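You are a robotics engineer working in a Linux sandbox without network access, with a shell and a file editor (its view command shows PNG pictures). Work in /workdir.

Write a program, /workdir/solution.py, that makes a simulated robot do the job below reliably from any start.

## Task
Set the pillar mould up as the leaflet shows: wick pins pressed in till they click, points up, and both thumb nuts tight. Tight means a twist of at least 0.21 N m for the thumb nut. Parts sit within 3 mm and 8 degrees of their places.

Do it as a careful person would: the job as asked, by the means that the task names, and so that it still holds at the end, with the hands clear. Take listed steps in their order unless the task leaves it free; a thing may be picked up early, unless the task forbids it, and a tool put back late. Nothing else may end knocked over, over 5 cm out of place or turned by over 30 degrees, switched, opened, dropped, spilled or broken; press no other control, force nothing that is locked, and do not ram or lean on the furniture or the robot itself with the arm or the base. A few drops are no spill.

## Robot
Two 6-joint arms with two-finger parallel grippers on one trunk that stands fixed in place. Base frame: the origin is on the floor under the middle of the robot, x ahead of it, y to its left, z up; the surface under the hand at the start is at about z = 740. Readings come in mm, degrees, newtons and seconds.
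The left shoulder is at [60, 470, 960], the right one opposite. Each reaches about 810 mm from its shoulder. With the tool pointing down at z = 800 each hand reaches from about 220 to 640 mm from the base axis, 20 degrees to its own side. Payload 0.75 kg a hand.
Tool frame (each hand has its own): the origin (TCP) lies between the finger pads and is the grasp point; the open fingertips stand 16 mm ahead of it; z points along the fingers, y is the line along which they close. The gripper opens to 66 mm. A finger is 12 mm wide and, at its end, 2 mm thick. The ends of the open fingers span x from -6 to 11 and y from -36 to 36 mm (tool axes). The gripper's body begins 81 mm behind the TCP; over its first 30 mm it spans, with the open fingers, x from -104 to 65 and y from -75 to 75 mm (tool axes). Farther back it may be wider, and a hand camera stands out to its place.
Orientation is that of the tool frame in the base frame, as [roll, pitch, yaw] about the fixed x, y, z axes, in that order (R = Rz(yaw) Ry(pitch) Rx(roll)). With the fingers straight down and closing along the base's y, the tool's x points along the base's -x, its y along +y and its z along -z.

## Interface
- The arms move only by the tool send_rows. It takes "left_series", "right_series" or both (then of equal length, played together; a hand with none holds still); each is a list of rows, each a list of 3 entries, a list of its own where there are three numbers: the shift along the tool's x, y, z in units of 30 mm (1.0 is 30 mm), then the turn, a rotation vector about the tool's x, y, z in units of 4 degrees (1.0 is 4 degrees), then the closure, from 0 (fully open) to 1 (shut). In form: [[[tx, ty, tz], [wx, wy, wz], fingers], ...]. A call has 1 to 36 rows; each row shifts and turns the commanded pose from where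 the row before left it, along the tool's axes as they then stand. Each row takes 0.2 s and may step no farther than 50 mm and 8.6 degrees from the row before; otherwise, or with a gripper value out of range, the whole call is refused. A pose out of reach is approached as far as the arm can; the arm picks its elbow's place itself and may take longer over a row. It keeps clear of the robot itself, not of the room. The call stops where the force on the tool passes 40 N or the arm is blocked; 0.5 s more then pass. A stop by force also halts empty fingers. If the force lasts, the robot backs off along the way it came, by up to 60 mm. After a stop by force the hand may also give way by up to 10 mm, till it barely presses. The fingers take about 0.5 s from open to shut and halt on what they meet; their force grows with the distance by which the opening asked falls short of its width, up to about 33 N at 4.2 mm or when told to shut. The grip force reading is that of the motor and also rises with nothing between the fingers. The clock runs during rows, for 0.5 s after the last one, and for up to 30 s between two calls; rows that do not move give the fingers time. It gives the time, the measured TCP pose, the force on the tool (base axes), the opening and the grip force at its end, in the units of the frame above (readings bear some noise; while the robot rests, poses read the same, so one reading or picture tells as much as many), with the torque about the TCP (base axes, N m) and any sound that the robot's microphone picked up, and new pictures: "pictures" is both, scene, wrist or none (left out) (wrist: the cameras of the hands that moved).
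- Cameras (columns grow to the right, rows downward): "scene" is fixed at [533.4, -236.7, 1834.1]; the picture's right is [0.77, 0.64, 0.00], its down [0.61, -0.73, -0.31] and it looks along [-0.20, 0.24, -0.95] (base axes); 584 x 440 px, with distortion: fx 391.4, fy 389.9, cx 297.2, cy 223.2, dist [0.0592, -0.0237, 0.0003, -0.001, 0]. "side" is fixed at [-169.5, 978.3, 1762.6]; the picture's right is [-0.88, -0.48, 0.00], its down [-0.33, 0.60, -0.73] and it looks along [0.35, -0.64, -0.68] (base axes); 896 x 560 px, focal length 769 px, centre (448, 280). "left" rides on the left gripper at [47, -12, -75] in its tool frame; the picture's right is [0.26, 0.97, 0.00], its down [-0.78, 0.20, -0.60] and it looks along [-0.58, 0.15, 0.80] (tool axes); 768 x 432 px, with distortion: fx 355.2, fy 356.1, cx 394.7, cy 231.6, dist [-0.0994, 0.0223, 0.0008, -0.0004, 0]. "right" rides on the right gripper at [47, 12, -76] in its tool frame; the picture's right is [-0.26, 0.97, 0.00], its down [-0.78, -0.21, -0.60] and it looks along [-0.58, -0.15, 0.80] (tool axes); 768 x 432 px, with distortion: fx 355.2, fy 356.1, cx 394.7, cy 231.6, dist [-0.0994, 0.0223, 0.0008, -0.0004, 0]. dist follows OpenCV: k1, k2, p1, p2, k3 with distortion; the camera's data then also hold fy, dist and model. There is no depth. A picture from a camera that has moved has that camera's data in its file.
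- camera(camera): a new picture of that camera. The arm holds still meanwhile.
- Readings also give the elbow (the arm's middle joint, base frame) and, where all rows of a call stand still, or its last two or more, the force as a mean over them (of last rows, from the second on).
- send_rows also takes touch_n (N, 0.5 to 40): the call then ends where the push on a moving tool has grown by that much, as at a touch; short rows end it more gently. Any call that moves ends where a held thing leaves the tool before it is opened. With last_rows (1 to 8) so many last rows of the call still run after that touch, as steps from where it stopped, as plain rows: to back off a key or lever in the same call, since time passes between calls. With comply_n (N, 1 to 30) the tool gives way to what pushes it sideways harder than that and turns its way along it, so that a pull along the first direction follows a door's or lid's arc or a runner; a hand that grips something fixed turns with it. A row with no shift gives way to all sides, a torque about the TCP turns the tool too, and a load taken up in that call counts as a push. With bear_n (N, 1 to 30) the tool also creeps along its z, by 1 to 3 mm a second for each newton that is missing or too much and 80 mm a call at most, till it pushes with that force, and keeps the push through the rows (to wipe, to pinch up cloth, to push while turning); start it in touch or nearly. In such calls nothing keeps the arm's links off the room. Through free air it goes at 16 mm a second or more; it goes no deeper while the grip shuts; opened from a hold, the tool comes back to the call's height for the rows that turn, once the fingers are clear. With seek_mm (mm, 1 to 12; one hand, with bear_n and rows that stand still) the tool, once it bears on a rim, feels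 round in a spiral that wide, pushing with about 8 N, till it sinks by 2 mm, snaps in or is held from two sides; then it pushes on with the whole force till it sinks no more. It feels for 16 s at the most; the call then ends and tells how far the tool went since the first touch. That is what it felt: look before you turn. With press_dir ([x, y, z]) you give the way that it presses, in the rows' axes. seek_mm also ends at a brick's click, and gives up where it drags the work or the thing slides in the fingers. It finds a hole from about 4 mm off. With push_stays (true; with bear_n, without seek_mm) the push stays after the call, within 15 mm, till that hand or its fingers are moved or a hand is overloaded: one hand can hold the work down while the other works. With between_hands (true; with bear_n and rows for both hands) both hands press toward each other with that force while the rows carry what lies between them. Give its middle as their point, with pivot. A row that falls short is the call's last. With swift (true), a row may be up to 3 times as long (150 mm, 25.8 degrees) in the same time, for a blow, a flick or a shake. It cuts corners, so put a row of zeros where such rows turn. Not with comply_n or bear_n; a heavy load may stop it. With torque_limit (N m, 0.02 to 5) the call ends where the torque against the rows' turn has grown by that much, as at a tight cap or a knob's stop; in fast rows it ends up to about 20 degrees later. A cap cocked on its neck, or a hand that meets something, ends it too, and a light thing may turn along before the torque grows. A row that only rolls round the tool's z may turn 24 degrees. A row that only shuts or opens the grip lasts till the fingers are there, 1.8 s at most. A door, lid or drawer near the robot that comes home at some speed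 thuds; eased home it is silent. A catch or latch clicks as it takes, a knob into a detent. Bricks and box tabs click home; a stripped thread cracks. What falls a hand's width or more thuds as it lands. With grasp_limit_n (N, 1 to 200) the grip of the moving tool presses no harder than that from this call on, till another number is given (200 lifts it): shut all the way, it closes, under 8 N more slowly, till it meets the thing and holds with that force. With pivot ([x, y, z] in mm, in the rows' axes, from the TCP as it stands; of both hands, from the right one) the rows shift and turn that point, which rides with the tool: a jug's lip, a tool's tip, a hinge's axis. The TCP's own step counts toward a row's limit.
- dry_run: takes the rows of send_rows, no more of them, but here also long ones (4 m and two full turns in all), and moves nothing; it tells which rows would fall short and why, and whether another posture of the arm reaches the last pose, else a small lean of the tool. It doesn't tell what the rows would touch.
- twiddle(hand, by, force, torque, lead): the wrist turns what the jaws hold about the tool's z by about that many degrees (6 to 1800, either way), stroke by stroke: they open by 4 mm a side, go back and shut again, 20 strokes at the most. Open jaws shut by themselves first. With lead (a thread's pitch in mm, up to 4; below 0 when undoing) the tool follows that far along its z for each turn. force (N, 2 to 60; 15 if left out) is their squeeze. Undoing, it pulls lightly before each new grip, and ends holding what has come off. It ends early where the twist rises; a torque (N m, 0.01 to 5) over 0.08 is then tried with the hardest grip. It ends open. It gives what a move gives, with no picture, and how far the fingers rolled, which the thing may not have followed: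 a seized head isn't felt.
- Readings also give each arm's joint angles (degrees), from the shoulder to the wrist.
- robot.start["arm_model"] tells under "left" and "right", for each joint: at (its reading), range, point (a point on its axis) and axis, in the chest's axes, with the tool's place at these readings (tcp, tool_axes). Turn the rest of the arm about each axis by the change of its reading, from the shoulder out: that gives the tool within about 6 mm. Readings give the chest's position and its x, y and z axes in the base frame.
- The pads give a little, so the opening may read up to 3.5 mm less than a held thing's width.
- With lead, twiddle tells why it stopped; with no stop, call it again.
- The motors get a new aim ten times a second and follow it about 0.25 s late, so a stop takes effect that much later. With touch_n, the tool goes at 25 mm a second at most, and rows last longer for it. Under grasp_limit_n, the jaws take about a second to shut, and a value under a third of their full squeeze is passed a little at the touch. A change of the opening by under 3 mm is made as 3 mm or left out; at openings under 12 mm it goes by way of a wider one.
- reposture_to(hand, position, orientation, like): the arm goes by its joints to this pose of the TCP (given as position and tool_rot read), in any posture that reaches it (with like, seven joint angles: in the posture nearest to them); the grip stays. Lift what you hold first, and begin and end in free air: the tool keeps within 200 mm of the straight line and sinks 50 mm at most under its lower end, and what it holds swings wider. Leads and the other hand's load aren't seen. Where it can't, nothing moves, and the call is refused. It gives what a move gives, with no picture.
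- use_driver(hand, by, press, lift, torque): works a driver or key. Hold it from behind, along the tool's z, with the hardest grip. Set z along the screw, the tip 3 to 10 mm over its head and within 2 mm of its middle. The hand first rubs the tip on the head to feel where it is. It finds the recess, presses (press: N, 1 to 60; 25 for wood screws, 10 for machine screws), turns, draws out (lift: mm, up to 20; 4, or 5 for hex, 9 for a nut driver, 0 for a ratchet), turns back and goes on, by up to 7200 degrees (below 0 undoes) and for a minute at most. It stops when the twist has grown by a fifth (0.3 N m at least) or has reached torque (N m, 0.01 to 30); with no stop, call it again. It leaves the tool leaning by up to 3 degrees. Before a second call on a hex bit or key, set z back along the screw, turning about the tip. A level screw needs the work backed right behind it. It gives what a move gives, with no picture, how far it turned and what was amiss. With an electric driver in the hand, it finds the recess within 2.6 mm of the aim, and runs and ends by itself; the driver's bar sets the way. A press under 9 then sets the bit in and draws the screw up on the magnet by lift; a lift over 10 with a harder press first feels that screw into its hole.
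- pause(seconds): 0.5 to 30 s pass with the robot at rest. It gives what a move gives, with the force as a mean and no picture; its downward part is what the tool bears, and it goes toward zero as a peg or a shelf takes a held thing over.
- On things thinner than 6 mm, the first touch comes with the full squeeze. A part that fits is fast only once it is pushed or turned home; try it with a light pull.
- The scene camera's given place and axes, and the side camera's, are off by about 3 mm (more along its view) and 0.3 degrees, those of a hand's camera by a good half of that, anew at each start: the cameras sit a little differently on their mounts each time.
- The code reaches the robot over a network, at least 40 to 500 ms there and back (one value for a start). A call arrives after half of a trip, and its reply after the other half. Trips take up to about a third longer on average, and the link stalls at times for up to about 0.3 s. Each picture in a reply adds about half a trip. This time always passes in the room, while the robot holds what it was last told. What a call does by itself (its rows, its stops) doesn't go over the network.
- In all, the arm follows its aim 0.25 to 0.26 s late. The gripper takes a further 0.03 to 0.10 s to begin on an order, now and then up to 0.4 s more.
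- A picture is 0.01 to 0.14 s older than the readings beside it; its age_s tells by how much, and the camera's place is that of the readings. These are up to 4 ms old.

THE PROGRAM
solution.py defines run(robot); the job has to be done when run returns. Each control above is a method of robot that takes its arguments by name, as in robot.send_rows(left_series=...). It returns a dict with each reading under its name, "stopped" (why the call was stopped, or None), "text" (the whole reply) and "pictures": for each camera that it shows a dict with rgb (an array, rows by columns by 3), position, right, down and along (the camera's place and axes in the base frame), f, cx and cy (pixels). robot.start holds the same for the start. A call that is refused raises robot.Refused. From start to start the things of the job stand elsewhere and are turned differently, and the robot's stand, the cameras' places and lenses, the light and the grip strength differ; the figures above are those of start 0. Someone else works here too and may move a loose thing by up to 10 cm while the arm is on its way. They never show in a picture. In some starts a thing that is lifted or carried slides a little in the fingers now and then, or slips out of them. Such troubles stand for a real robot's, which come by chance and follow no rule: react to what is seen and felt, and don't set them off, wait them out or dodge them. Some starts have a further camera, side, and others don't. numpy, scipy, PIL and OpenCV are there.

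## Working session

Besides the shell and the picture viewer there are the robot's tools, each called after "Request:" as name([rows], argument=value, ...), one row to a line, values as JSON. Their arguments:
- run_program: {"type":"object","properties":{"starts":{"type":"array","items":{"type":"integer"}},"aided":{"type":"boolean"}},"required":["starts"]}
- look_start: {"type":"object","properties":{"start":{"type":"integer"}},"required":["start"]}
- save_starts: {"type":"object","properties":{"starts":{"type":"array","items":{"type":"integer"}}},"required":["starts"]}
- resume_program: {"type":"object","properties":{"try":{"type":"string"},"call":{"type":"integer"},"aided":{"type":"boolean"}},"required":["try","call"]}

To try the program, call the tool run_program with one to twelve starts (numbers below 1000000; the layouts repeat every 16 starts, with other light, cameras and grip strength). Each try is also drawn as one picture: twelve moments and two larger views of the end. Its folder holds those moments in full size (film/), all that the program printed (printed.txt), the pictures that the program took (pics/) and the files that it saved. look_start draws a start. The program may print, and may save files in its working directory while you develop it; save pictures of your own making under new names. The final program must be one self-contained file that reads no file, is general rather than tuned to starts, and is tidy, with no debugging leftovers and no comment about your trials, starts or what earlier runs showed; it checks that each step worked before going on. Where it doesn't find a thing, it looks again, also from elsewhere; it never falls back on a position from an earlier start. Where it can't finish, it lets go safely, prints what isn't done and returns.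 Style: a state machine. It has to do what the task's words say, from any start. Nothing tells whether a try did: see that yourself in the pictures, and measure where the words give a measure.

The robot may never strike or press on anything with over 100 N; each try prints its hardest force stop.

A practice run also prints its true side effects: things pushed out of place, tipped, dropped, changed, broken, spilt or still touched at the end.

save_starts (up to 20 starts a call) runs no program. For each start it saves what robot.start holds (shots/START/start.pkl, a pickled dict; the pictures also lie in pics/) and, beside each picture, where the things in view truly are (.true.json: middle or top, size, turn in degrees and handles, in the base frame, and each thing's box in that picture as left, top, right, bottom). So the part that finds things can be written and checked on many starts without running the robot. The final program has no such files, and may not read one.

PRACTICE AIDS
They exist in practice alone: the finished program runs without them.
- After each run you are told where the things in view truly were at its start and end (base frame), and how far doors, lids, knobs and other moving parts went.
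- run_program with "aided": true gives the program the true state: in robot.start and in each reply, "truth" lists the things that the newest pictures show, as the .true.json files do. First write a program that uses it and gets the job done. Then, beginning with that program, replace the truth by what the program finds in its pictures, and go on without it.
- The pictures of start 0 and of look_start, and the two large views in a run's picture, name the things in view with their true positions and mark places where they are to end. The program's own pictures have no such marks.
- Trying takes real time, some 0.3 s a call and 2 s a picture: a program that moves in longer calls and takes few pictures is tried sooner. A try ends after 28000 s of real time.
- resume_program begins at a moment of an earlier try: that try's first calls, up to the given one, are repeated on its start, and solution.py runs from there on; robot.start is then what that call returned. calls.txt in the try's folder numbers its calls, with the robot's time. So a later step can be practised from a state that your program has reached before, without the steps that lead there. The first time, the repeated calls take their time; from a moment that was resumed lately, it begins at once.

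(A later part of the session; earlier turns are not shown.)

View /workdir/tmp/sides.png

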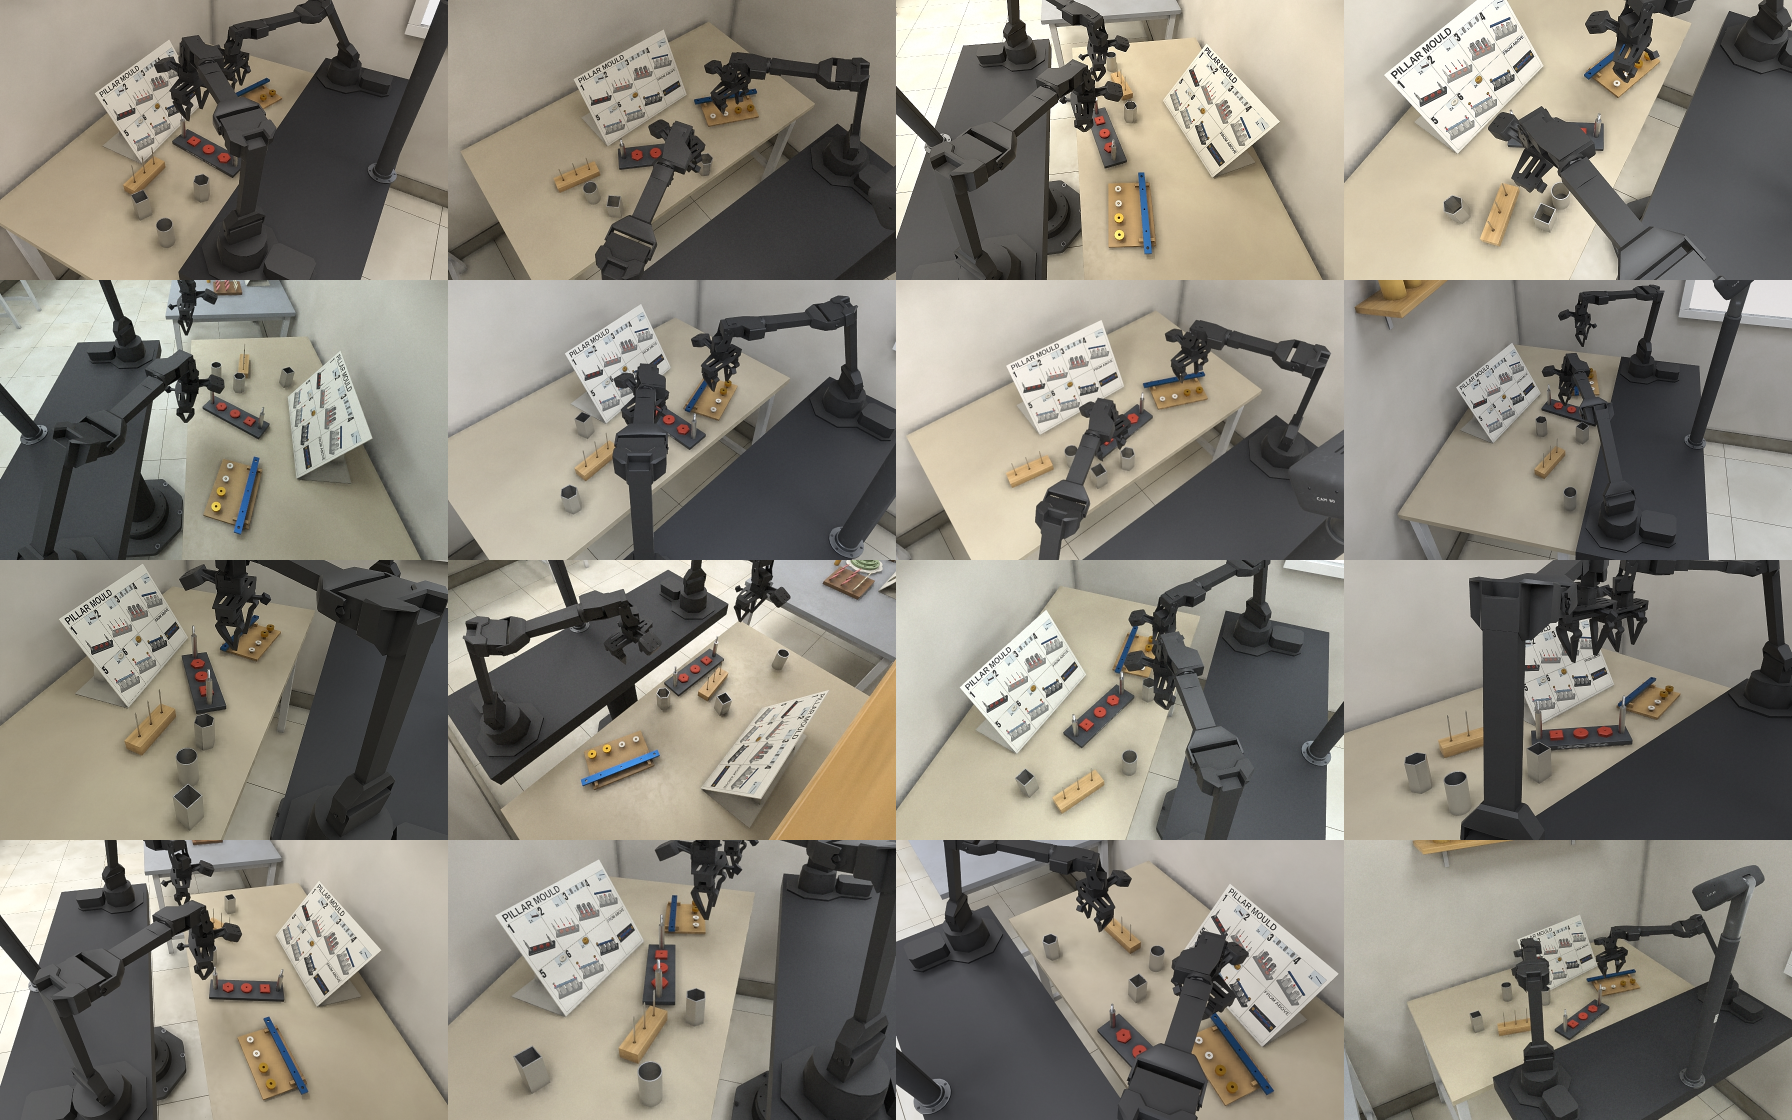

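```bash
cd /workdir; mkdir -p dev; cat > dev/explore_lib.py <<'EOF'
import numpy as np, cv2, pickle
from scipy.spatial.transform import Rotation as Rot

def rpy(a): return Rot.from_euler('xyz', a, degrees=True).as_matrix()
DOWN = np.diag([-1.,1.,-1.])
def Rz(d): return Rot.from_euler('z', d, degrees=True).as_matrix()
def Ry(d): return Rot.from_euler('y', d, degrees=True).as_matrix()
def Rx(d): return Rot.from_euler('x', d, degrees=True).as_matrix()
LOG=[]
class Arm:
    def __init__(s, robot, side):
        s.robot=robot; s.side=side; s.grip=0.0
        s.take(robot.start); s.cp=s.p.copy(); s.cR=s.R.copy()
    def take(s,r):
        s.r=r; s.p=np.array(r[s.side+'_position'],float); s.R=rpy(r[s.side+'_tool_rot'])
    def rows(s,p,R,grip=None,step=30,turn=6,hold=0):
        if grip is not None: s.grip=grip
        d=np.array(p,float)-s.cp; w=Rot.from_matrix(s.cR.T@R).as_rotvec(degrees=True)
        n=max(1,int(np.ceil(max(np.linalg.norm(d)/step,np.linalg.norm(w)/turn))))
        out=[];Rk=s.cR.copy()
        for k in range(n):
            out.append([list(Rk.T@d/n/30),list(w/n/4),s.grip]); Rk=Rk@Rot.from_rotvec(w/n,degrees=True).as_matrix()
        return out+[[[0,0,0],[0,0,0],s.grip]]*hold
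    def move(s,p,R=None,grip=None,step=30,turn=6,hold=0,tag='',**kw):
        R=s.cR if R is None else R
        rows=s.rows(p,R,grip,step,turn,hold)
        while rows:
            k=dict(kw)
            if len(rows)>36: k.pop('pictures',None)
            r=s.robot.send_rows(**{s.side+'_series':rows[:36]},**k); rows=rows[36:]
            if r['stopped']: break
        s.cp=np.array(p,float); s.cR=R; s.take(r)
        print(tag,s.side,'t',r['t'],'cmd',np.round(s.cp,1),'err',np.round(s.p-s.cp,1),'rot err',np.round(Rot.from_matrix(s.R@s.cR.T).as_rotvec(degrees=True),1),'F',r[s.side+'_wrist_force'],'T',r[s.side+'_wrist_torque'],'w',r[s.side+'_gripper_width'],r['stopped'])
        LOG.append(dict(tag=tag,side=s.side,cp=s.cp.copy(),cR=s.cR.copy(),r=r))
        return r
def save(): pickle.dump(LOG,open('log.pkl','wb'))
EOF
cat dev/explore_lib.py > solution.py; cat >> solution.py <<'EOF'
def run(robot):
    L=Arm(robot,'left'); R=Arm(robot,'right')
    print(dir(robot))
    for k in range(3): r=R.move(R.cp,tag='still')
    print(r['text']); print(list(r.keys()))
    L.move([330,450,1050],DOWN)
    r=R.move([470,67,1030],Rz(15)@Ry(-15)@DOWN,pictures='wrist',tag='leaf')
    print(r['text'])
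    for k in range(3): R.move(R.cp,tag='still')
    R.move([545,160,1000],Rz(15)@Ry(-15)@DOWN,pictures='wrist',tag='leaf')
    R.move([545,-30,1000],Rz(15)@Ry(-15)@DOWN,pictures='wrist',tag='leaf')
    R.move([400,-30,1000],Rz(15)@DOWN)
    R.move([379,90,940],Rz(82)@DOWN,pictures='wrist',tag='base')
    R.move([365,0,860],Rz(82)@Ry(-40)@DOWN,pictures='wrist',tag='base')
    R.move([365,-100,920],Rz(0)@DOWN)
    R.move([370,-250,880],Rz(-22)@DOWN,pictures='wrist',tag='board')
    R.move([352,-218,810],Rz(-22)@DOWN,pictures='wrist',tag='board')
    R.move([332,-268,820],Rz(-22)@DOWN,pictures='wrist',tag='board')
    R.move([421,-274,820],Rz(68)@DOWN,pictures='wrist',tag='board')
    L.move([480,328,920],DOWN,pictures='wrist',tag='pins')
    L.move([470,328,880],Ry(-30)@DOWN,pictures='both',tag='pins')
    save()
EOF
```

```text
(no output)
```

Request:
run_program(starts=[0], aided=true)

```text
start 0: the program ran to its end; ended at 36 s after 20 calls; force stops 0; side effects: none; picture: runs/003_start0/film.png
truly, at the start (base frame, mm): mould base middle [379.0, 114.0, 809.0], turned 172.0 degrees; square mould tube middle [425.0, 449.0, 782.0], turned -119.0 degrees; round mould tube middle [298.0, 496.0, 782.0], turned -5.0 degrees; hexagonal mould tube middle [295.0, 298.0, 782.0], turned -42.0 degrees; bridge bar middle [421.0, -274.0, 771.0], turned -112.0 degrees; washer middle [372.0, -167.0, 764.0], turned -112.0 degrees; washer middle [352.0, -218.0, 764.0], turned -112.0 degrees; wick pin middle [509.0, 378.0, 803.0], turned -93.0 degrees; wick pin middle [506.0, 328.0, 803.0], turned -93.0 degrees; wick pin middle [504.0, 279.0, 803.0], turned -93.0 degrees; thumb nut middle [332.0, -268.0, 770.0], turned -112.0 degrees; thumb nut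 middle [312.0, -318.0, 770.0], turned -112.0 degrees; parts board middle [379.0, -258.0, 753.0], turned -112.0 degrees; leaflet middle [657.0, 67.0, 873.0], turned -91.0 degrees; pin block middle [508.0, 329.0, 757.0], turned -93.0 degrees
truly, at the end (base frame, mm): mould base middle [379.0, 114.0, 809.0], turned 172.0 degrees; square mould tube middle [425.0, 449.0, 782.0], turned -119.0 degrees; round mould tube middle [298.0, 496.0, 782.0], turned -5.0 degrees; hexagonal mould tube middle [295.0, 298.0, 782.0], turned -42.0 degrees; bridge bar middle [421.0, -274.0, 771.0], turned -112.0 degrees; washer middle [372.0, -167.0, 764.0], turned -112.0 degrees; washer middle [352.0, -218.0, 764.0], turned -112.0 degrees; wick pin middle [509.0, 378.0, 803.0], turned -93.0 degrees; wick pin middle [506.0, 328.0, 803.0], turned -93.0 degrees; wick pin middle [504.0, 279.0, 803.0], turned -93.0 degrees; thumb nut middle [332.0, -268.0, 770.0], turned -112.0 degrees; thumb nut middle [312.0, -318.0, 770.0], turned -112.0 degrees; pin block middle [508.0, 329.0, 757.0], turned -93.0 degrees; parts board middle [379.0, -258.0, 753.0], turned -112.0 degrees; leaflet middle [657.0, 67.0, 873.0], turned -91.0 degrees
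w: [216.3, -240.0, 1086.9]
right hand out of reach, approached as far as the arm can: row 3 (row 3: the arm is stretched; short by 27.0 mm and 3.0 degrees)
right joints allow a turn about the tool's z of: [120.0, -220.0]
chest position: [-0.1, -0.1, 960.1]
chest axes: [[1.0, 0.0, 0.0], [0.0, 1.0, 0.0], [0.0, 0.0, 1.0]]
still right t 7.3 cmd [ 470.   67. 1030.] err [-78.4 -68.4 -33.8] rot err [-0.4  9.5 -9.8] F [0.3, 0.2, 2.3] T [0.33, -0.15, 0.02] w 66.0 None
still right t 8.2 cmd [ 470.   67. 1030.] err [-78.4 -68.4 -34.2] rot err [-0.4  9.5 -9.8] F [0.3, 0.0, 3.9] T [0.3, -0.08, 0.03] w 66.0 None
still right t 9.1 cmd [ 470.   67. 1030.] err [-78.5 -68.4 -34.5] rot err [-0.5  9.5 -9.9] F [0.0, -0.6, 2.9] T [0.3, -0.14, 0.01] w 66.0 None
leaf right t 10.1 cmd [ 545.  160. 1000.] err [-153.9 -162.1   -9.2] rot err [-1.2 10.  -9.9] F [-4.1, -8.0, -0.4] T [0.34, -0.13, 0.02] w 66.0 None
leaf right t 12.5 cmd [ 545.  -30. 1000.] err [-183.8 -158.3  -11.8] rot err [-2.2 10.7 -9.8] F [12.1, 12.3, 2.0] T [-0.29, 0.19, -0.02] w 66.0 None
 right t 14.3 cmd [ 400.  -30. 1000.] err [-176.6 -135.3   14.4] rot err [ -1.8   9.6 -10.1] F [8.1, 11.2, 2.1] T [0.23, -0.31, 0.0] w 66.0 None
base right t 17.4 cmd [379.  90. 940.] err [-171.2 -139.7   21.9] rot err [ -1.6   9.5 -10.3] F [-5.9, -15.0, -2.2] T [-0.2, 0.2, -0.02] w 66.0 None
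base right t 19.7 cmd [365.   0. 860.] err [-197.4 -131.4   24.4] rot err [-2.3  9.7 -9.5] F [5.6, 10.9, -4.0] T [-0.09, 0.19, 0.14] w 66.0 None
 right t 23.6 cmd [ 365. -100.  920.] err [-206.3 -133.    30.3] rot err [-1.   9.6 -9.4] F [-5.7, -8.6, -5.5] T [0.24, -0.24, 0.02] w 66.0 None
board right t 25.5 cmd [ 370. -250.  880.] err [-233.9 -113.8   39.2] rot err [-0.6  9.6 -8. ] F [6.1, 8.3, -0.3] T [0.27, -0.24, -0.08] w 66.0 None
board right t 26.5 cmd [ 352. -218.  810.] err [-215.7 -146.3  108.9] rot err [-0.7  9.6 -8.1] F [5.2, 5.2, 0.6] T [0.24, -0.3, 0.0] w 66.0 None
board right t 27.6 cmd [ 332. -268.  820.] err [-195.9  -96.4   98.7] rot err [-0.7  9.6 -8.1] F [4.8, 4.8, -1.7] T [0.21, -0.31, -0.05] w 66.0 None
board right t 31.6 cmd [ 421. -274.  820.] err [-205.  -109.6   82.4] rot err [-0.6 10.1 -8.4] F [-10.3, -3.6, -0.1] T [-0.04, 0.37, -0.05] w 66.0 None
pins left t 34.1 cmd [480. 328. 920.] err [-1.4  3.1  3.3] rot err [-0.4  0.3  0. ] F [-13.6, 5.0, -0.7] T [0.06, 0.35, -0.03] w 66.0 None
pins left t 35.9 cmd [470. 328. 880.] err [ 0.2  1.6 -9.4] rot err [0.4 1.8 0.5] F [13.2, -5.5, -4.7] T [0.15, 0.23, 0.11] w 66.0 None
```

```bash
cd /workdir; ls runs/003_start0 runs/003_start0/*/; head -80 runs/003_start0/printed.txt | cut -c1-600; cat runs/003_start0/calls.txt | cut -c1-200
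```

```text
runs/003_start0:
calls.txt
film
film.png
log.pkl
pics
printed.txt
solution.py

runs/003_start0/film/:
00_0s.png
01_6s.png
02_6s.png
03_12s.png
04_20s.png
05_20s.png
06_25s.png
07_25s.png
08_32s.png
09_36s.png
10_36s.png
11_36s.png

runs/003_start0/pics/:
000_left.json
000_left.png
000_right.json
000_right.png
000_scene.json
000_scene.png
000_side.json
000_side.png
005_right.json
005_right.png
010_right.json
010_right.png
011_right.json
011_right.png
014_right.json
014_right.png
015_right.json
015_right.png
018_right.json
018_right.png
020_right.json
020_right.png
021_right.json
021_right.png
022_right.json
022_right.png
024_left.json
024_left.png
025_left.json
025_left.png
025_scene.json
025_scene.png
['Refused', '__class__', '__delattr__', '__dict__', '__dir__', '__doc__', '__eq__', '__firstlineno__', '__format__', '__ge__', '__getattr__', '__getattribute__', '__getstate__', '__gt__', '__hash__', '__init__', '__init_subclass__', '__le__', '__lt__', '__module__', '__ne__', '__new__', '__reduce__', '__reduce_ex__', '__repr__', '__setattr__', '__sizeof__', '__static_attributes__', '__str__', '__subclasshook__', '__weakref__', '_answer', '_n', 'start']
still right t 0.9 cmd [351.5 -39.8 960.4] err [ 0.1  0.  -0.1] rot err [ 0.1  0.  -0. ] F [7.2, 10.2, 4.8] T [-0.29, 0.2, -0.03] w 66.0 None
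still right t 1.8 cmd [351.5 -39.8 960.4] err [ 0.1  0.  -0.3] rot err [0. 0. 0.] F [5.4, 9.8, 4.5] T [-0.26, 0.22, 0.01] w 66.0 None
still right t 2.7 cmd [351.5 -39.8 960.4] err [ 0.1 -0.1 -0.4] rot err [0. 0. 0.] F [6.4, 9.5, 3.7] T [-0.28, 0.14, -0.05] w 66.0 None
t: 2.7
left_position: [317.2, 273.4, 1086.6]
left_tool_rot: [179.8, -0.5, 179.8]
left_wrist_force: [-0.4, -0.7, 0.0]
left_mean force: [-0.2, -0.97, 0.49]
left_wrist_torque: [0.13, 0.01, 0.05]
left_gripper_width: 66.0
left_finger_force: 0.2
left_joint angles: [37.4, -6.3, 0.0, 92.2, 0.1, 94.7, 37.1]
left_elbow: [80.9, 454.1, 1265.0]
right_position: [351.6, -39.9, 960.0]
right_tool_rot: [-179.3, -0.3, -179.9]
right_wrist_force: [6.4, 9.5, 3.7]
right_mean force: [5.77, 8.69, 3.86]
right_wrist_torque: [-0.28, 0.14, -0.05]
right_gripper_width: 66.0
right_finger_force: 0.0
right_joint angles: [55.9, 35.5, 0.0, 56.4, -0.1, 88.9, 55.8]
right_elbow: [185.1, -285.9, 1169.8]
right joints allow a turn about the tool's z of: [120.0, -230.0]
chest position: [-0.1, -0.1, 960.1]
chest axes: [[1.0, 0.0, 0.0], [0.0, 1.0, 0.0], [0.0, 0.0, 1.0]]
['stopped', 'text', 't', 'left_position', 'left_tool_rot', 'left_wrist_force', 'left_mean force', 'left_wrist_torque', 'left_gripper_width', 'left_finger_force', 'left_joint angles', 'left_elbow', 'right_position', 'right_tool_rot', 'right_wrist_force', 'right_mean force', 'right_wrist_torque', 'right_gripper_width', 'right_finger_force', 'right_joint angles', 'right_elbow', "right joints allow a turn about the tool's z of", 'chest position', 'chest axes', 'truth', 'pictures']
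 left t 4.8 cmd [ 330.  450. 1050.] err [ 2.  -0.3 -2.9] rot err [-0.2  1.  -0.2] F [12.5, -1.5, 5.4] T [-0.04, 0.34, 0.02] w 66.0 None
leaf right t 6.2 cmd [ 470.   67. 1030.] err [-78.6 -69.2 -35.7] rot err [-0.7  9.6 -9.8] F [-5.7, -9.0, -0.7] T [0.35, -0.1, 0.02] w 66.0 None
t: 6.2
left_position: [331.9, 450.7, 1046.9]
left_tool_rot: [-179.8, -1.0, 179.9]
left_wrist_force: [11.4, -2.0, 4.5]
left_wrist_torque: [-0.03, 0.35, 0.06]
left_gripper_width: 66.0
left_finger_force: 0.1
left_joint angles: [3.9, -15.6, 0.0, 109.1, 0.3, 87.5, 3.7]
left_elbow: [37.0, 472.1, 1265.0]
right_position: [391.4, -2.2, 994.3]
right_tool_rot: [179.0, 5.4, -175.0]
right_wrist_force: [-5.7, -9.0, -0.7]
right_wrist_torque: [0.35, -0.1, 0.02]
right_gripper_width: 66.0
right_finger_force: 0.2
right_joint angles: [55.9, 54.1, 0.0, 15.2, -3.7, 106.5, 49.7]
right_elbow: [216.3, -240.0, 1086.9]
right hand out of reach, approached as far as the arm can: row 3 (row 3: the arm is stretched; short by 27.0 mm and 3.0 degrees)
right joints allow a turn about the tool's z of: [120.0, -220.0]
chest position: [-0.1, -0.1, 960.1]
chest axes: [[1.0, 0.0, 0.0], [0.0, 1.0, 0.0], [0.0, 0.0, 1.0]]
still right t 7.3 cmd [ 470.   67. 1030.] err [-78.4 -68.4 -33.8] rot err [-0.4  9.5 -9.8] F [0.3, 0.2, 2.3] T [0.33, -0.15, 0.02] w 66.0 None
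still right t 8.2 cmd [ 470.   67. 1030.] err [-78.4 -68.4 -34.2] rot err [-0.4  9.5 -9.8] F [0.3, 0.0, 3.9] T [0.3, -0.08, 0.03] w 66.0 None
still right t 9.1 cmd [ 470.   67. 1030.] err [-78.5 -68.4 -34.5] rot err [-0.5  9.5 -9.9] F [0.0, -0.6, 2.9] T [0.3, -0.14, 0.01] w 66.0 None
leaf right t 10.1 cmd [ 545.  160. 1000.] err [-153.9 -162.1   -9.2] rot err [-1.2 10.  -9.9] F [-4.1, -8.0, -0.4] T [0.34, -0.13, 0.02] w 66.0 None
leaf right t 12.5 cmd [ 545.  -30. 1000.] err [-183.8 -158.3  -11.8] rot err [-2.2 10.7 -9.8] F [12.1, 12.3, 2.0] T [-0.29, 0.19, -0.02] w 66.0 None
 right t 14.3 cmd [ 400.  -30. 1000.] err [-176.6 -135.3   14.4] rot err [ -1.8   9.6 -10.1] F [8.1, 11.2, 2.1] T [0.23, -0.31, 0.0] w 66.0 None
base right t 17.4 cmd [379.  90. 940.] err [-171.2 -139.7   21.9] rot err [ -1.6   9.5 -10.3] F [-5.9, -15.0, -2.2] T [-0.2, 0.2, -0.02] w 66.0 None
base right t 19.7 cmd [365.   0. 860.] err [-197.4 -131.4   24.4] rot err [-2.3  9.7 -9.5] F [5.6, 10.9, -4.0] T [-0.09, 0.19, 0.14] w 66.0 None
 right t 23.6 cmd [ 365. -100.  920.] err [-206.3 -133.    30.3] rot err [-1.   9.6 -9.4] F [-5.7, -8.6, -5.5] T [0.24, -0.24, 0.02] w 66.0 None
board right t 25.5 cmd [ 370. -250.  880.] err [-233.9 -113.8   39.2] rot err [-0.6  9.6 -8. ] F [6.1, 8.3, -0.3] T [0.27, -0.24, -0.08] w 66.0 None
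board right t 26.5 cmd [ 352. -218.  810.] err [-215.7 -146.3  108.9] rot err [-0.7  9.6 -8.1] F [5.2, 5.2, 0.6] T [0.24, -0.3, 0.0] w 66.0 None
board right t 27.6 cmd [ 332. -268.  820.] err [-195.9  -96.4   98.7] rot err [-0.7  9.6 -8.1] F [4.8, 4.8, -1.7] T [0.21, -0.31, -0.05] w 66.0 None
board right t 31.6 cmd [ 421. -274.  820.] err [-205.  -109.6   82.4] rot err [-0.6 10.1 -8.4] F [-10.3, -3.6, -0.1] T [-0.04, 0.37, -0.05] w 66.0 None
pins left t 34.1 cmd [480. 328. 920.] err [-1.4  3.1  3.3] rot err [-0.4  0.3  0. ] F [-13.6, 5.0, -0.7] T [0.06, 0.35, -0.03] w 66.0 None
pins left t 35.9 cmd [470. 328. 880.] err [ 0.2  1.6 -9.4] rot err [0.4 1.8 0.5] F [13.2, -5.5, -4.7] T [0.15, 0.23, 0.11] w 66.0 None
1 0.9 s send_rows
2 1.8 s send_rows
3 2.7 s send_rows
4 4.8 s send_rows
5 6.2 s send_rows
6 7.3 s send_rows
7 8.2 s send_rows
8 9.1 s send_rows
9 10.1 s send_rows
10 12.5 s send_rows
11 14.3 s send_rows
12 17.4 s send_rows
13 19.7 s send_rows
14 23.6 s send_rows
15 25.5 s send_rows
16 26.5 s send_rows
17 27.6 s send_rows
18 31.6 s send_rows
19 34.1 s send_rows
20 35.9 s send_rows
```

```bash
cd /workdir; cat > dev/truth.py <<'EOF'
import json,pickle,numpy as np
def things(i):
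    T={}
    import os
    for c in ['scene','side','left','right']:
        f=f'/workdir/shots/{i}/pics/000_{c}.true.json'
        if not os.path.exists(f): continue
        for t in json.load(open(f))['things']:
            T[(t['name'],tuple(t['centre']))]=t
    return list(T.values())
def start(i): return pickle.load(open(f'/workdir/shots/{i}/start.pkl','rb'))
EOF
cd dev; python3 -c "
from truth import *
for i in range(16):
    s=start(i); m=s['arm_model']
    SL=np.array(m['left']['point'][1][:2]); SR=np.array(m['right']['point'][1][:2])
    P=np.array(m['left']['point'])
    out=[]
    d=lambda p:'%3.0f/%3.0f'%(np.linalg.norm(p-SL),np.linalg.norm(p-SR))
    for t in sorted(things(i),key=lambda t:t['name']):
        c=np.array(t['centre'][:2]);a=np.radians(t['yaw']);u=np.array([np.cos(a),np.sin(a)])
        if t['name']=='mould base': out.insert(0,'B '+' '.join(d(c+k*u) for k in (-125,-68,0,68,125)))
        elif 'tube' in t['name'] or t['name']=='bridge bar': out.append(t['name'][:3]+' '+d(c))
        elif t['name']=='wick pin': out.append('p%3.0f'%np.linalg.norm(c-SL))
        elif t['name'] in('washer','thumb nut'): out.append(t['name'][0]+'%3.0f'%np.linalg.norm(c-SR))
    print(i,SL,s['chest position'][2],round(np.linalg.norm(P[3]-P[1]),1),round(np.linalg.norm(P[5]-P[3]),1),round(np.linalg.norm(P[5]-m['left']['tcp']),1),' | '.join(out))
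"
```

```text
0 [ 60. 470.] 960.1 305.8 300.0 199.8 B 579/719 532/692 478/665 428/645 391/632 | bri 827/411 | hex 291/803 | rou 239/995 | squ 366/989 | t339 | t294 | w435 | w386 | p458 | p468 | p483
1 [ 60. 470.] 960.0 305.9 299.9 199.7 B 708/552 686/606 666/672 653/738 647/793 | bri 1014/524 | hex 651/480 | rou 500/892 | squ 431/814 | t438 | t409 | w508 | w472 | p594 | p598 | p605
2 [ 60. 470.] 960.1 305.9 300.0 199.8 B 453/687 502/643 562/593 624/548 677/513 | bri 902/458 | hex 585/729 | rou 415/1002 | squ 327/840 | t369 | t348 | w430 | w397 | p449 | p476 | p506
3 [ 60. 470.] 960.1 305.9 300.1 199.8 B 560/587 575/636 599/696 629/758 659/810 | bri 866/446 | hex 565/1038 | rou 403/789 | squ 374/857 | t366 | t328 | w452 | w407 | p453 | p473 | p497
4 [ 60. 470.] 959.9 305.8 300.0 199.7 B 711/771 654/764 586/762 518/765 461/773 | bri 852/540 | hex 534/923 | rou 413/949 | squ 751/1088 | t464 | t422 | w553 | w507 | p557 | p546 | p541
5 [ 60. 470.] 960.2 305.9 300.0 199.8 B 758/718 718/673 673/621 632/572 602/535 | bri 855/519 | hex 400/984 | rou 454/699 | squ 677/928 | t432 | t432 | w453 | w439 | p500 | p521 | p547
6 [ 60. 470.] 960.1 305.9 300.0 199.7 B 654/650 701/616 758/579 817/549 867/530 | bri 1076/527 | hex 624/529 | rou 594/730 | squ 527/632 | t438 | t419 | w492 | w463 | p554 | p565 | p579
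7 [ 60. 470.] 960.0 305.9 299.9 199.7 B 646/368 675/388 714/422 757/464 795/503 | bri 955/339 | hex 626/618 | rou 215/856 | squ 520/513 | t260 | t279 | w255 | w252 | p413 | p430 | p453
8 [ 60. 470.] 959.9 305.9 300.0 199.7 B 517/732 572/713 638/696 704/684 760/680 | bri 852/492 | hex 407/825 | rou 357/930 | squ 301/1000 | t407 | t378 | w480 | w441 | p527 | p536 | p550
9 [ 60. 470.] 959.8 305.9 300.0 199.8 B 271/859 298/804 340/739 390/674 435/621 | bri 832/401 | hex 527/549 | rou 482/1098 | squ 543/770 | t330 | t285 | w426 | w377 | p390 | p423 | p459
10 [ 60. 470.] 960.0 305.9 300.0 199.7 B 594/786 609/732 634/668 664/605 693/554 | bri 907/486 | hex 665/470 | rou 394/722 | squ 570/1008 | t397 | t385 | w439 | w415 | p442 | p427 | p417
11 [ 60. 470.] 960.1 305.8 300.1 199.7 B 568/692 577/635 595/567 619/499 644/442 | bri 920/404 | hex 466/997 | rou 344/913 | squ 416/711 | t318 | t323 | w336 | w323 | p581 | p589 | p600
12 [ 60. 470.] 960.0 305.9 299.9 199.7 B 860/681 812/640 756/595 703/554 660/524 | bri 1022/535 | hex 397/767 | rou 544/653 | squ 525/1024 | t452 | t459 | w457 | w451 | p454 | p498 | p543
13 [ 60. 470.] 960.2 305.9 300.0 199.7 B 701/647 652/676 595/714 541/757 498/795 | bri 893/542 | hex 381/784 | rou 354/1036 | squ 608/1171 | t454 | t449 | w482 | w466 | p429 | p433 | p441
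14 [ 60. 470.] 960.0 305.8 300.1 199.7 B 809/322 754/351 688/394 622/443 568/488 | bri 939/512 | hex 268/831 | rou 639/742 | squ 592/609 | t423 | t403 | w482 | w451 | p505 | p526 | p551
15 [ 60. 470.] 959.9 305.9 300.0 199.7 B 366/729 417/684 479/633 543/586 597/549 | bri 838/545 | hex 581/816 | rou 644/1006 | squ 497/1110 | t464 | t427 | w546 | w503 | p412 | p405 | p404
```

View /workdir/runs/003_start0/pics/025_left.png

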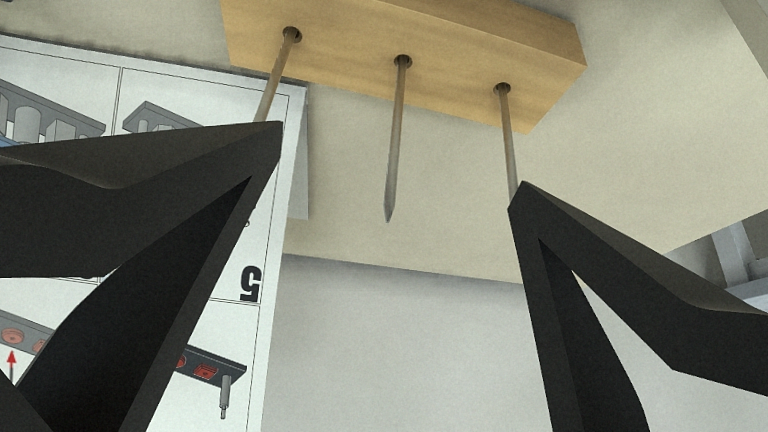

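View /workdir/runs/003_start0/film.png

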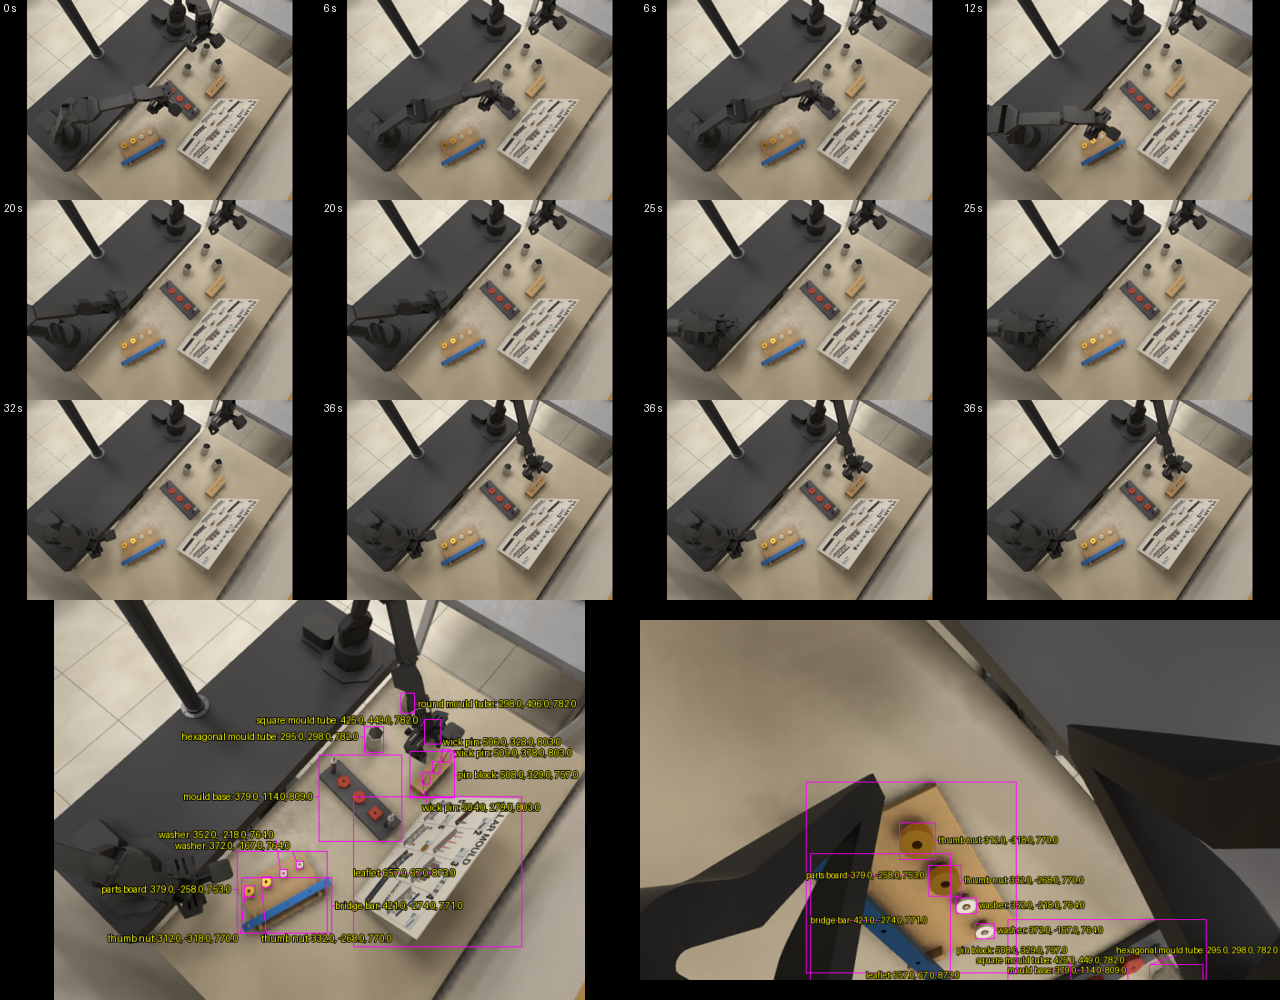

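```bash
cd /workdir; cat > dev/kin.py <<'EOF'
import numpy as np
from scipy.spatial.transform import Rotation as Rot
def rpy(a): return Rot.from_euler('xyz', a, degrees=True).as_matrix()
DOWN = np.diag([-1.,1.,-1.])
def Rz(d):
    c,s=np.cos(np.radians(d)),np.sin(np.radians(d)); return np.array([[c,-s,0],[s,c,0],[0,0,1.]])
def Ry(d):
    c,s=np.cos(np.radians(d)),np.sin(np.radians(d)); return np.array([[c,0,s],[0,1.,0],[-s,0,c]])
def Rx(d):
    c,s=np.cos(np.radians(d)),np.sin(np.radians(d)); return np.array([[1.,0,0],[0,c,-s],[0,s,c]])
UP=np.array([59.55,0,300.]); FORE=300.; HAND=199.7
def fk(side,q):
    m=1 if side=='right' else -1
    S=np.array([60,-470.*m,960.])
    R=Rz(m*q[0])@Ry(q[1]); E=S+R@UP
    R=R@Ry(q[2]); W=E+R[:,2]*FORE
    R=R@Rz(m*q[3])@Ry(q[4])@Rz(m*q[5])
    return W+R[:,2]*HAND,R
def ik(side,p,R):
    m=1 if side=='right' else -1
    w=np.array(p)-R[:,2]*HAND-np.array([60,-470.*m,960.])
    az=np.degrees(np.arctan2(w[1],w[0])); r=np.hypot(w[0],w[1]); d=np.linalg.norm(w)
    u=np.linalg.norm(UP); off=np.degrees(np.arctan2(UP[0],UP[2]))
    c=(d*d-u*u-FORE**2)/(2*u*FORE)
    if abs(c)>1: return None
    bend=np.arccos(c)
    a=np.degrees(np.arctan2(r,w[2])-np.arctan2(FORE*np.sin(bend),u+FORE*np.cos(bend)))
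    q1=a-off; q2=np.degrees(bend)+off
    M=(Rz(az)@Ry(q1+q2)).T@R
    q4=np.degrees(np.arccos(np.clip(M[2,2],-1,1))); q3=np.degrees(np.arctan2(M[1,2],M[0,2])); q5=np.degrees(np.arctan2(M[2,1],-M[2,0]))
    return np.array([m*az,q1,q2,m*q3,q4,m*q5])
def q6(r,side): return np.delete(np.array(r[side+'_joint angles'],float),2)
EOF
cd dev; python3 -c "
from kin import *; import pickle
for e in pickle.load(open('../runs/003_start0/log.pkl','rb'))[3::2]:
    r=e['r'];s=e['side'];q=q6(r,s);p,R=fk(s,q)
    print(s,np.round(p-r[s+'_position'],1),np.round(Rot.from_matrix(R@rpy(r[s+'_tool_rot']).T).as_rotvec(degrees=True),1),np.round(ik(s,r[s+'_position'],rpy(r[s+'_tool_rot']))-q,2))
print(r['truth'])
"; cd ..
cat dev/explore_lib.py > solution.py; cat >> solution.py <<'EOF'
def run(robot):
    L=Arm(robot,'left'); R=Arm(robot,'right')
    R.move([370,-250,880],Rz(-22)@DOWN,pictures='wrist',tag='board')
    R.move([340,-213,800],Rz(-22)@DOWN,pictures='wrist',tag='board')
    R.move([320,-263,810],Rz(-22)@Ry(-25)@DOWN,pictures='wrist',tag='board')
    R.move([421,-274,840],Rz(68)@DOWN,pictures='wrist',tag='board')
    R.move([400,-265,860],Rz(-22)@Ry(20)@DOWN,pictures='wrist',tag='board')
    R.move([300,-350,1000],DOWN)
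    L.move([450,200,1030],Rz(-20)@DOWN)
    L.move([550,180,1000],Rz(-15)@Ry(-15)@DOWN,pictures='wrist',tag='leaf')
    L.move([520,110,990],Rz(-45)@Ry(-20)@DOWN,pictures='wrist',tag='leaf')
    L.move([379,114,960],Rz(-98)@DOWN,pictures='wrist',tag='base')
    L.move([382,134,860],Rz(-98)@DOWN,pictures='wrist',tag='base')
    L.move([382,134,800],Rz(-98)@DOWN,pictures='wrist',tag='base')
    L.move([382,170,900],Rz(-98)@Ry(-25)@DOWN,pictures='wrist',tag='base')
    L.move([470,130,900],Rz(-45)@Ry(-25)@DOWN,pictures='wrist',tag='post')
    L.move([490,112,880],Rz(-45)@Ry(-45)@DOWN,pictures='wrist',tag='post')
    save()
EOF
```

```text
left [-0.1 -0.2  0.4] [-0.   0.  -0.1] [-0.03  0.01  0.07 -0.03 -0.09  0.06]
right [ 0.5 -0.1 -0.2] [ 0. -0.  0.] [ 0.04 -0.09  0.14  0.02 -0.02  0.09]
right [ 0.3 -0.5 -0. ] [-0.1  0.1  0. ] [ 0.07 -0.22  0.45 -0.05 -0.32  0.12]
right [-0.1  0.5  0.6] [ 0.  -0.   0.1] [-0.05 -0.    0.12 -0.02 -0.09  0.11]
right [-0.1 -0.5 -0.5] [-0.1  0.1  0.1] [ 0.01 -0.02 -0.08 -0.01 -0.03  0.07]
right [-0.2  0.6  0. ] [0.  0.  0.1] [-0.09 -0.09  0.09 -0.02  0.01  0.04]
right [-0.3 -0.   0. ] [0.  0.  0.1] [-0.03  0.06 -0.03 -0.03 -0.02  0.08]
right [-0.1  0.1 -0.2] [-0.   0.   0.1] [-0.06 -0.06 -0.    0.03  0.02  0.01]
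left [0.3 0.4 0.4] [ 0.   0.  -0.1] [ 0.1   0.03  0.08 -0.28 -0.06  0.42]
[{'name': 'mould base', 'centre': [379.0, 114.0, 809.0], 'size': [290.0, 90.0, 139.0], 'yaw': 172.0, 'tilt': 0, 'foot_top_z': [740.0, 879.0]}, {'name': 'square mould tube', 'centre': [425.0, 449.0, 782.0], 'size': [43.0, 43.0, 85.0], 'yaw': -119.0, 'tilt': 0, 'foot_top_z': [740.0, 825.0]}, {'name': 'round mould tube', 'centre': [298.0, 496.0, 782.0], 'size': [49.0, 49.0, 85.0], 'yaw': -5.0, 'tilt': 0, 'foot_top_z': [740.0, 825.0]}, {'name': 'hexagonal mould tube', 'centre': [295.0, 298.0, 782.0], 'size': [47.0, 54.0, 85.0], 'yaw': -42.0, 'tilt': 0, 'foot_top_z': [740.0, 825.0]}, {'name': 'bridge bar', 'centre': [421.0, -274.0, 771.0], 'size': [276.0, 22.0, 10.0], 'yaw': -112.0, 'tilt': 0, 'foot_top_z': [766.0, 776.0]}, {'name': 'washer', 'centre': [372.0, -167.0, 764.0], 'size': [22.0, 22.0, 4.0], 'yaw': -112.0, 'tilt': 0, 'foot_top_z': [762.0, 766.0]}, {'name': 'washer', 'centre': [352.0, -218.0, 764.0], 'size': [22.0, 22.0, 4.0], 'yaw': -112.0, 'tilt': 0, 'foot_top_z': [762.0, 766.0]}, {'name': 'wick pin', 'centre': [509.0, 378.0, 803.0], 'size': [4.0, 4.0, 110.0], 'yaw': -93.0, 'tilt': 2, 'foot_top_z': [748.0, 858.0]}, {'name': 'wick pin', 'centre': [506.0, 328.0, 803.0], 'size': [4.0, 4.0, 110.0], 'yaw': -93.0, 'tilt': 2, 'foot_top_z': [748.0, 858.0]}, {'name': 'wick pin', 'centre': [504.0, 279.0, 803.0], 'size': [4.0, 4.0, 110.0], 'yaw': -93.0, 'tilt': 2, 'foot_top_z': [748.0, 858.0]}, {'name': 'thumb nut', 'centre': [332.0, -268.0, 770.0], 'size': [30.0, 30.0, 16.0], 'yaw': -112.0, 'tilt': 0, 'foot_top_z': [762.0, 778.0]}, {'name': 'thumb nut', 'centre': [312.0, -318.0, 770.0], 'size': [30.0, 30.0, 16.0], 'yaw': -112.0, 'tilt': 0, 'foot_top_z': [762.0, 778.0]}, {'name': 'pin block', 'centre':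 [508.0, 329.0, 757.0], 'size': [160.0, 50.0, 34.0], 'yaw': -93.0, 'tilt': 0, 'foot_top_z': [740.0, 774.0]}, {'name': 'parts board', 'centre': [379.0, -258.0, 753.0], 'size': [220.0, 150.0, 27.0], 'yaw': -112.0, 'tilt': 0, 'foot_top_z': [740.0, 767.0]}, {'name': 'leaflet', 'centre': [657.0, 67.0, 873.0], 'size': [420.0, 193.0, 265.0], 'yaw': -91.0, 'tilt': 0, 'foot_top_z': [740.0, 1005.0]}]
```

Request:
run_program(starts=[0], aided=true)

```text
start 0: the program ran to its end; ended at 34 s after 15 calls; force stops 0; side effects: none; picture: runs/004_start0/film.png
truly, at the start (base frame, mm): mould base middle [379.0, 114.0, 809.0], turned 172.0 degrees; square mould tube middle [425.0, 449.0, 782.0], turned -119.0 degrees; round mould tube middle [298.0, 496.0, 782.0], turned -5.0 degrees; hexagonal mould tube middle [295.0, 298.0, 782.0], turned -42.0 degrees; bridge bar middle [421.0, -274.0, 771.0], turned -112.0 degrees; washer middle [372.0, -167.0, 764.0], turned -112.0 degrees; washer middle [352.0, -218.0, 764.0], turned -112.0 degrees; wick pin middle [509.0, 378.0, 803.0], turned -93.0 degrees; wick pin middle [506.0, 328.0, 803.0], turned -93.0 degrees; wick pin middle [504.0, 279.0, 803.0], turned -93.0 degrees; thumb nut middle [332.0, -268.0, 770.0], turned -112.0 degrees; thumb nut middle [312.0, -318.0, 770.0], turned -112.0 degrees; parts board middle [379.0, -258.0, 753.0], turned -112.0 degrees; leaflet middle [657.0, 67.0, 873.0], turned -91.0 degrees; pin block middle [508.0, 329.0, 757.0], turned -93.0 degrees
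truly, at the end (base frame, mm): mould base middle [379.0, 114.0, 809.0], turned 172.0 degrees; square mould tube middle [425.0, 449.0, 782.0], turned -119.0 degrees; round mould tube middle [298.0, 496.0, 782.0], turned -5.0 degrees; hexagonal mould tube middle [295.0, 298.0, 782.0], turned -42.0 degrees; bridge bar middle [421.0, -274.0, 771.0], turned -112.0 degrees; washer middle [372.0, -167.0, 764.0], turned -112.0 degrees; washer middle [352.0, -218.0, 764.0], turned -112.0 degrees; wick pin middle [509.0, 378.0, 803.0], turned -93.0 degrees; wick pin middle [506.0, 328.0, 803.0], turned -93.0 degrees; wick pin middle [504.0, 279.0, 803.0], turned -93.0 degrees; thumb nut middle [332.0, -268.0, 770.0], turned -112.0 degrees; thumb nut middle [312.0, -318.0, 770.0], turned -112.0 degrees; leaflet middle [657.0, 67.0, 873.0], turned -91.0 degrees; pin block middle [508.0, 329.0, 757.0], turned -93.0 degrees; parts board middle [379.0, -258.0, 753.0], turned -112.0 degrees
board right t 2.3 cmd [ 370. -250.  880.] err [-0.1  2.5 -6. ] rot err [-0.2  1.1  0.2] F [11.4, 9.2, -3.0] T [-0.18, 0.25, 0.0] w 66.0 None
board right t 4.0 cmd [ 340. -213.  800.] err [ 4.4  3.4 10.2] rot err [ 1.  -0.6 -0.1] F [2.3, 1.9, 4.7] T [-0.31, 0.19, 0.09] w 66.0 None
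board right t 5.8 cmd [ 320. -263.  810.] err [ 0.9  0.5 -3.7] rot err [ 0.1  0.5 -0.7] F [7.2, 9.1, -6.7] T [-0.25, 0.04, -0.19] w 66.0 None
board right t 9.8 cmd [ 421. -274.  840.] err [-2.1  2.1  3.7] rot err [ 0.9 -0.1 -0.2] F [-12.0, -6.0, 0.5] T [0.06, -0.29, 0.03] w 66.0 None
board right t 13.9 cmd [ 400. -265.  860.] err [0.8 2.7 2.6] rot err [ 0.9 -0.3  0.6] F [2.7, 1.6, 2.1] T [-0.09, 0.08, 0.11] w 66.0 None
 right t 16.1 cmd [ 300. -350. 1000.] err [ 3.   0.9 -3. ] rot err [ 1.   0.7 -0.3] F [11.0, 5.7, 1.8] T [0.28, -0.31, -0.09] w 66.0 None
 left t 18.1 cmd [ 450.  200. 1030.] err [-2.9  0.   1.5] rot err [ 0.  -0.   0.1] F [-15.7, 10.0, -8.1] T [-0.08, -0.29, 0.03] w 66.0 None
leaf left t 19.6 cmd [ 550.  180. 1000.] err [-5.  -0.2  1.9] rot err [ 0.3  0.6 -0.4] F [-17.5, 11.0, -5.4] T [0.16, 0.34, 0.01] w 66.0 None
leaf left t 21.6 cmd [520. 110. 990.] err [ 1.5  1.1 -6.2] rot err [0.6 0.6 0.3] F [11.9, -9.8, 4.0] T [0.3, 0.23, 0.02] w 66.0 None
base left t 24.5 cmd [379. 114. 960.] err [  1.9  -0.7 -13.8] rot err [1.  1.  0.6] F [14.0, -14.8, -0.3] T [-0.3, -0.21, 0.05] w 66.0 None
base left t 26.1 cmd [382. 134. 860.] err [ 0.7 -3.   6.8] rot err [-0.4 -0.4  0.2] F [2.0, -2.4, 4.6] T [0.16, 0.25, 0.08] w 66.0 None
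base left t 27.4 cmd [382. 134. 800.] err [ 1.6 -2.1  6.7] rot err [-0.4 -0.5  0.2] F [1.9, -1.6, 5.1] T [0.14, 0.23, 0.04] w 66.0 None
base left t 29.2 cmd [382. 170. 900.] err [ 1.4 -1.2 -9.5] rot err [ 1.2  0.6 -0. ] F [11.1, -9.3, -4.1] T [-0.02, -0.33, 0.06] w 66.0 None
post left t 31.9 cmd [470. 130. 900.] err [0.1 1.5 2.6] rot err [-0.1  0.1  0. ] F [-11.0, 10.1, -0.2] T [-0.16, -0.13, 0.05] w 66.0 None
post left t 33.5 cmd [490. 112. 880.] err [-0.2 -2.5  8. ] rot err [-0.1 -0.4 -0.4] F [1.7, -1.0, 5.1] T [0.11, 0.17, -0.11] w 66.0 None
```

Request:
save_starts(starts=[16,17,18,19,20,21,22,23,24,25,26,27,28,29,30,31])

```text
shots/16: start.pkl, pics/000_scene.true.json, pics/000_right.true.json, pics/000_left.true.json, pics/000_side.true.json
shots/17: start.pkl, pics/000_scene.true.json, pics/000_right.true.json, pics/000_left.true.json, pics/000_side.true.json
shots/18: start.pkl, pics/000_scene.true.json, pics/000_right.true.json, pics/000_left.true.json, pics/000_side.true.json
shots/19: start.pkl, pics/000_scene.true.json, pics/000_right.true.json, pics/000_left.true.json, pics/000_side.true.json
shots/20: start.pkl, pics/000_scene.true.json, pics/000_right.true.json, pics/000_left.true.json, pics/000_side.true.json
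shots/21: start.pkl, pics/000_scene.true.json, pics/000_right.true.json, pics/000_left.true.json, pics/000_side.true.json
shots/22: start.pkl, pics/000_scene.true.json, pics/000_right.true.json, pics/000_left.true.json, pics/000_side.true.json
shots/23: start.pkl, pics/000_scene.true.json, pics/000_right.true.json, pics/000_left.true.json, pics/000_side.true.json
shots/24: start.pkl, pics/000_scene.true.json, pics/000_right.true.json, pics/000_left.true.json, pics/000_side.true.json
shots/25: start.pkl, pics/000_scene.true.json, pics/000_right.true.json, pics/000_left.true.json, pics/000_side.true.json
shots/26: start.pkl, pics/000_scene.true.json, pics/000_right.true.json, pics/000_left.true.json, pics/000_side.true.json
shots/27: start.pkl, pics/000_scene.true.json, pics/000_right.true.json, pics/000_left.true.json, pics/000_side.true.json
shots/28: start.pkl, pics/000_scene.true.json, pics/000_right.true.json, pics/000_left.true.json, pics/000_side.true.json
shots/29: start.pkl, pics/000_scene.true.json, pics/000_right.true.json, pics/000_left.true.json, pics/000_side.true.json
shots/30: start.pkl, pics/000_scene.true.json, pics/000_right.true.json, pics/000_left.true.json, pics/000_side.true.json
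shots/31: start.pkl, pics/000_scene.true.json, pics/000_right.true.json, pics/000_left.true.json, pics/000_side.true.json
```

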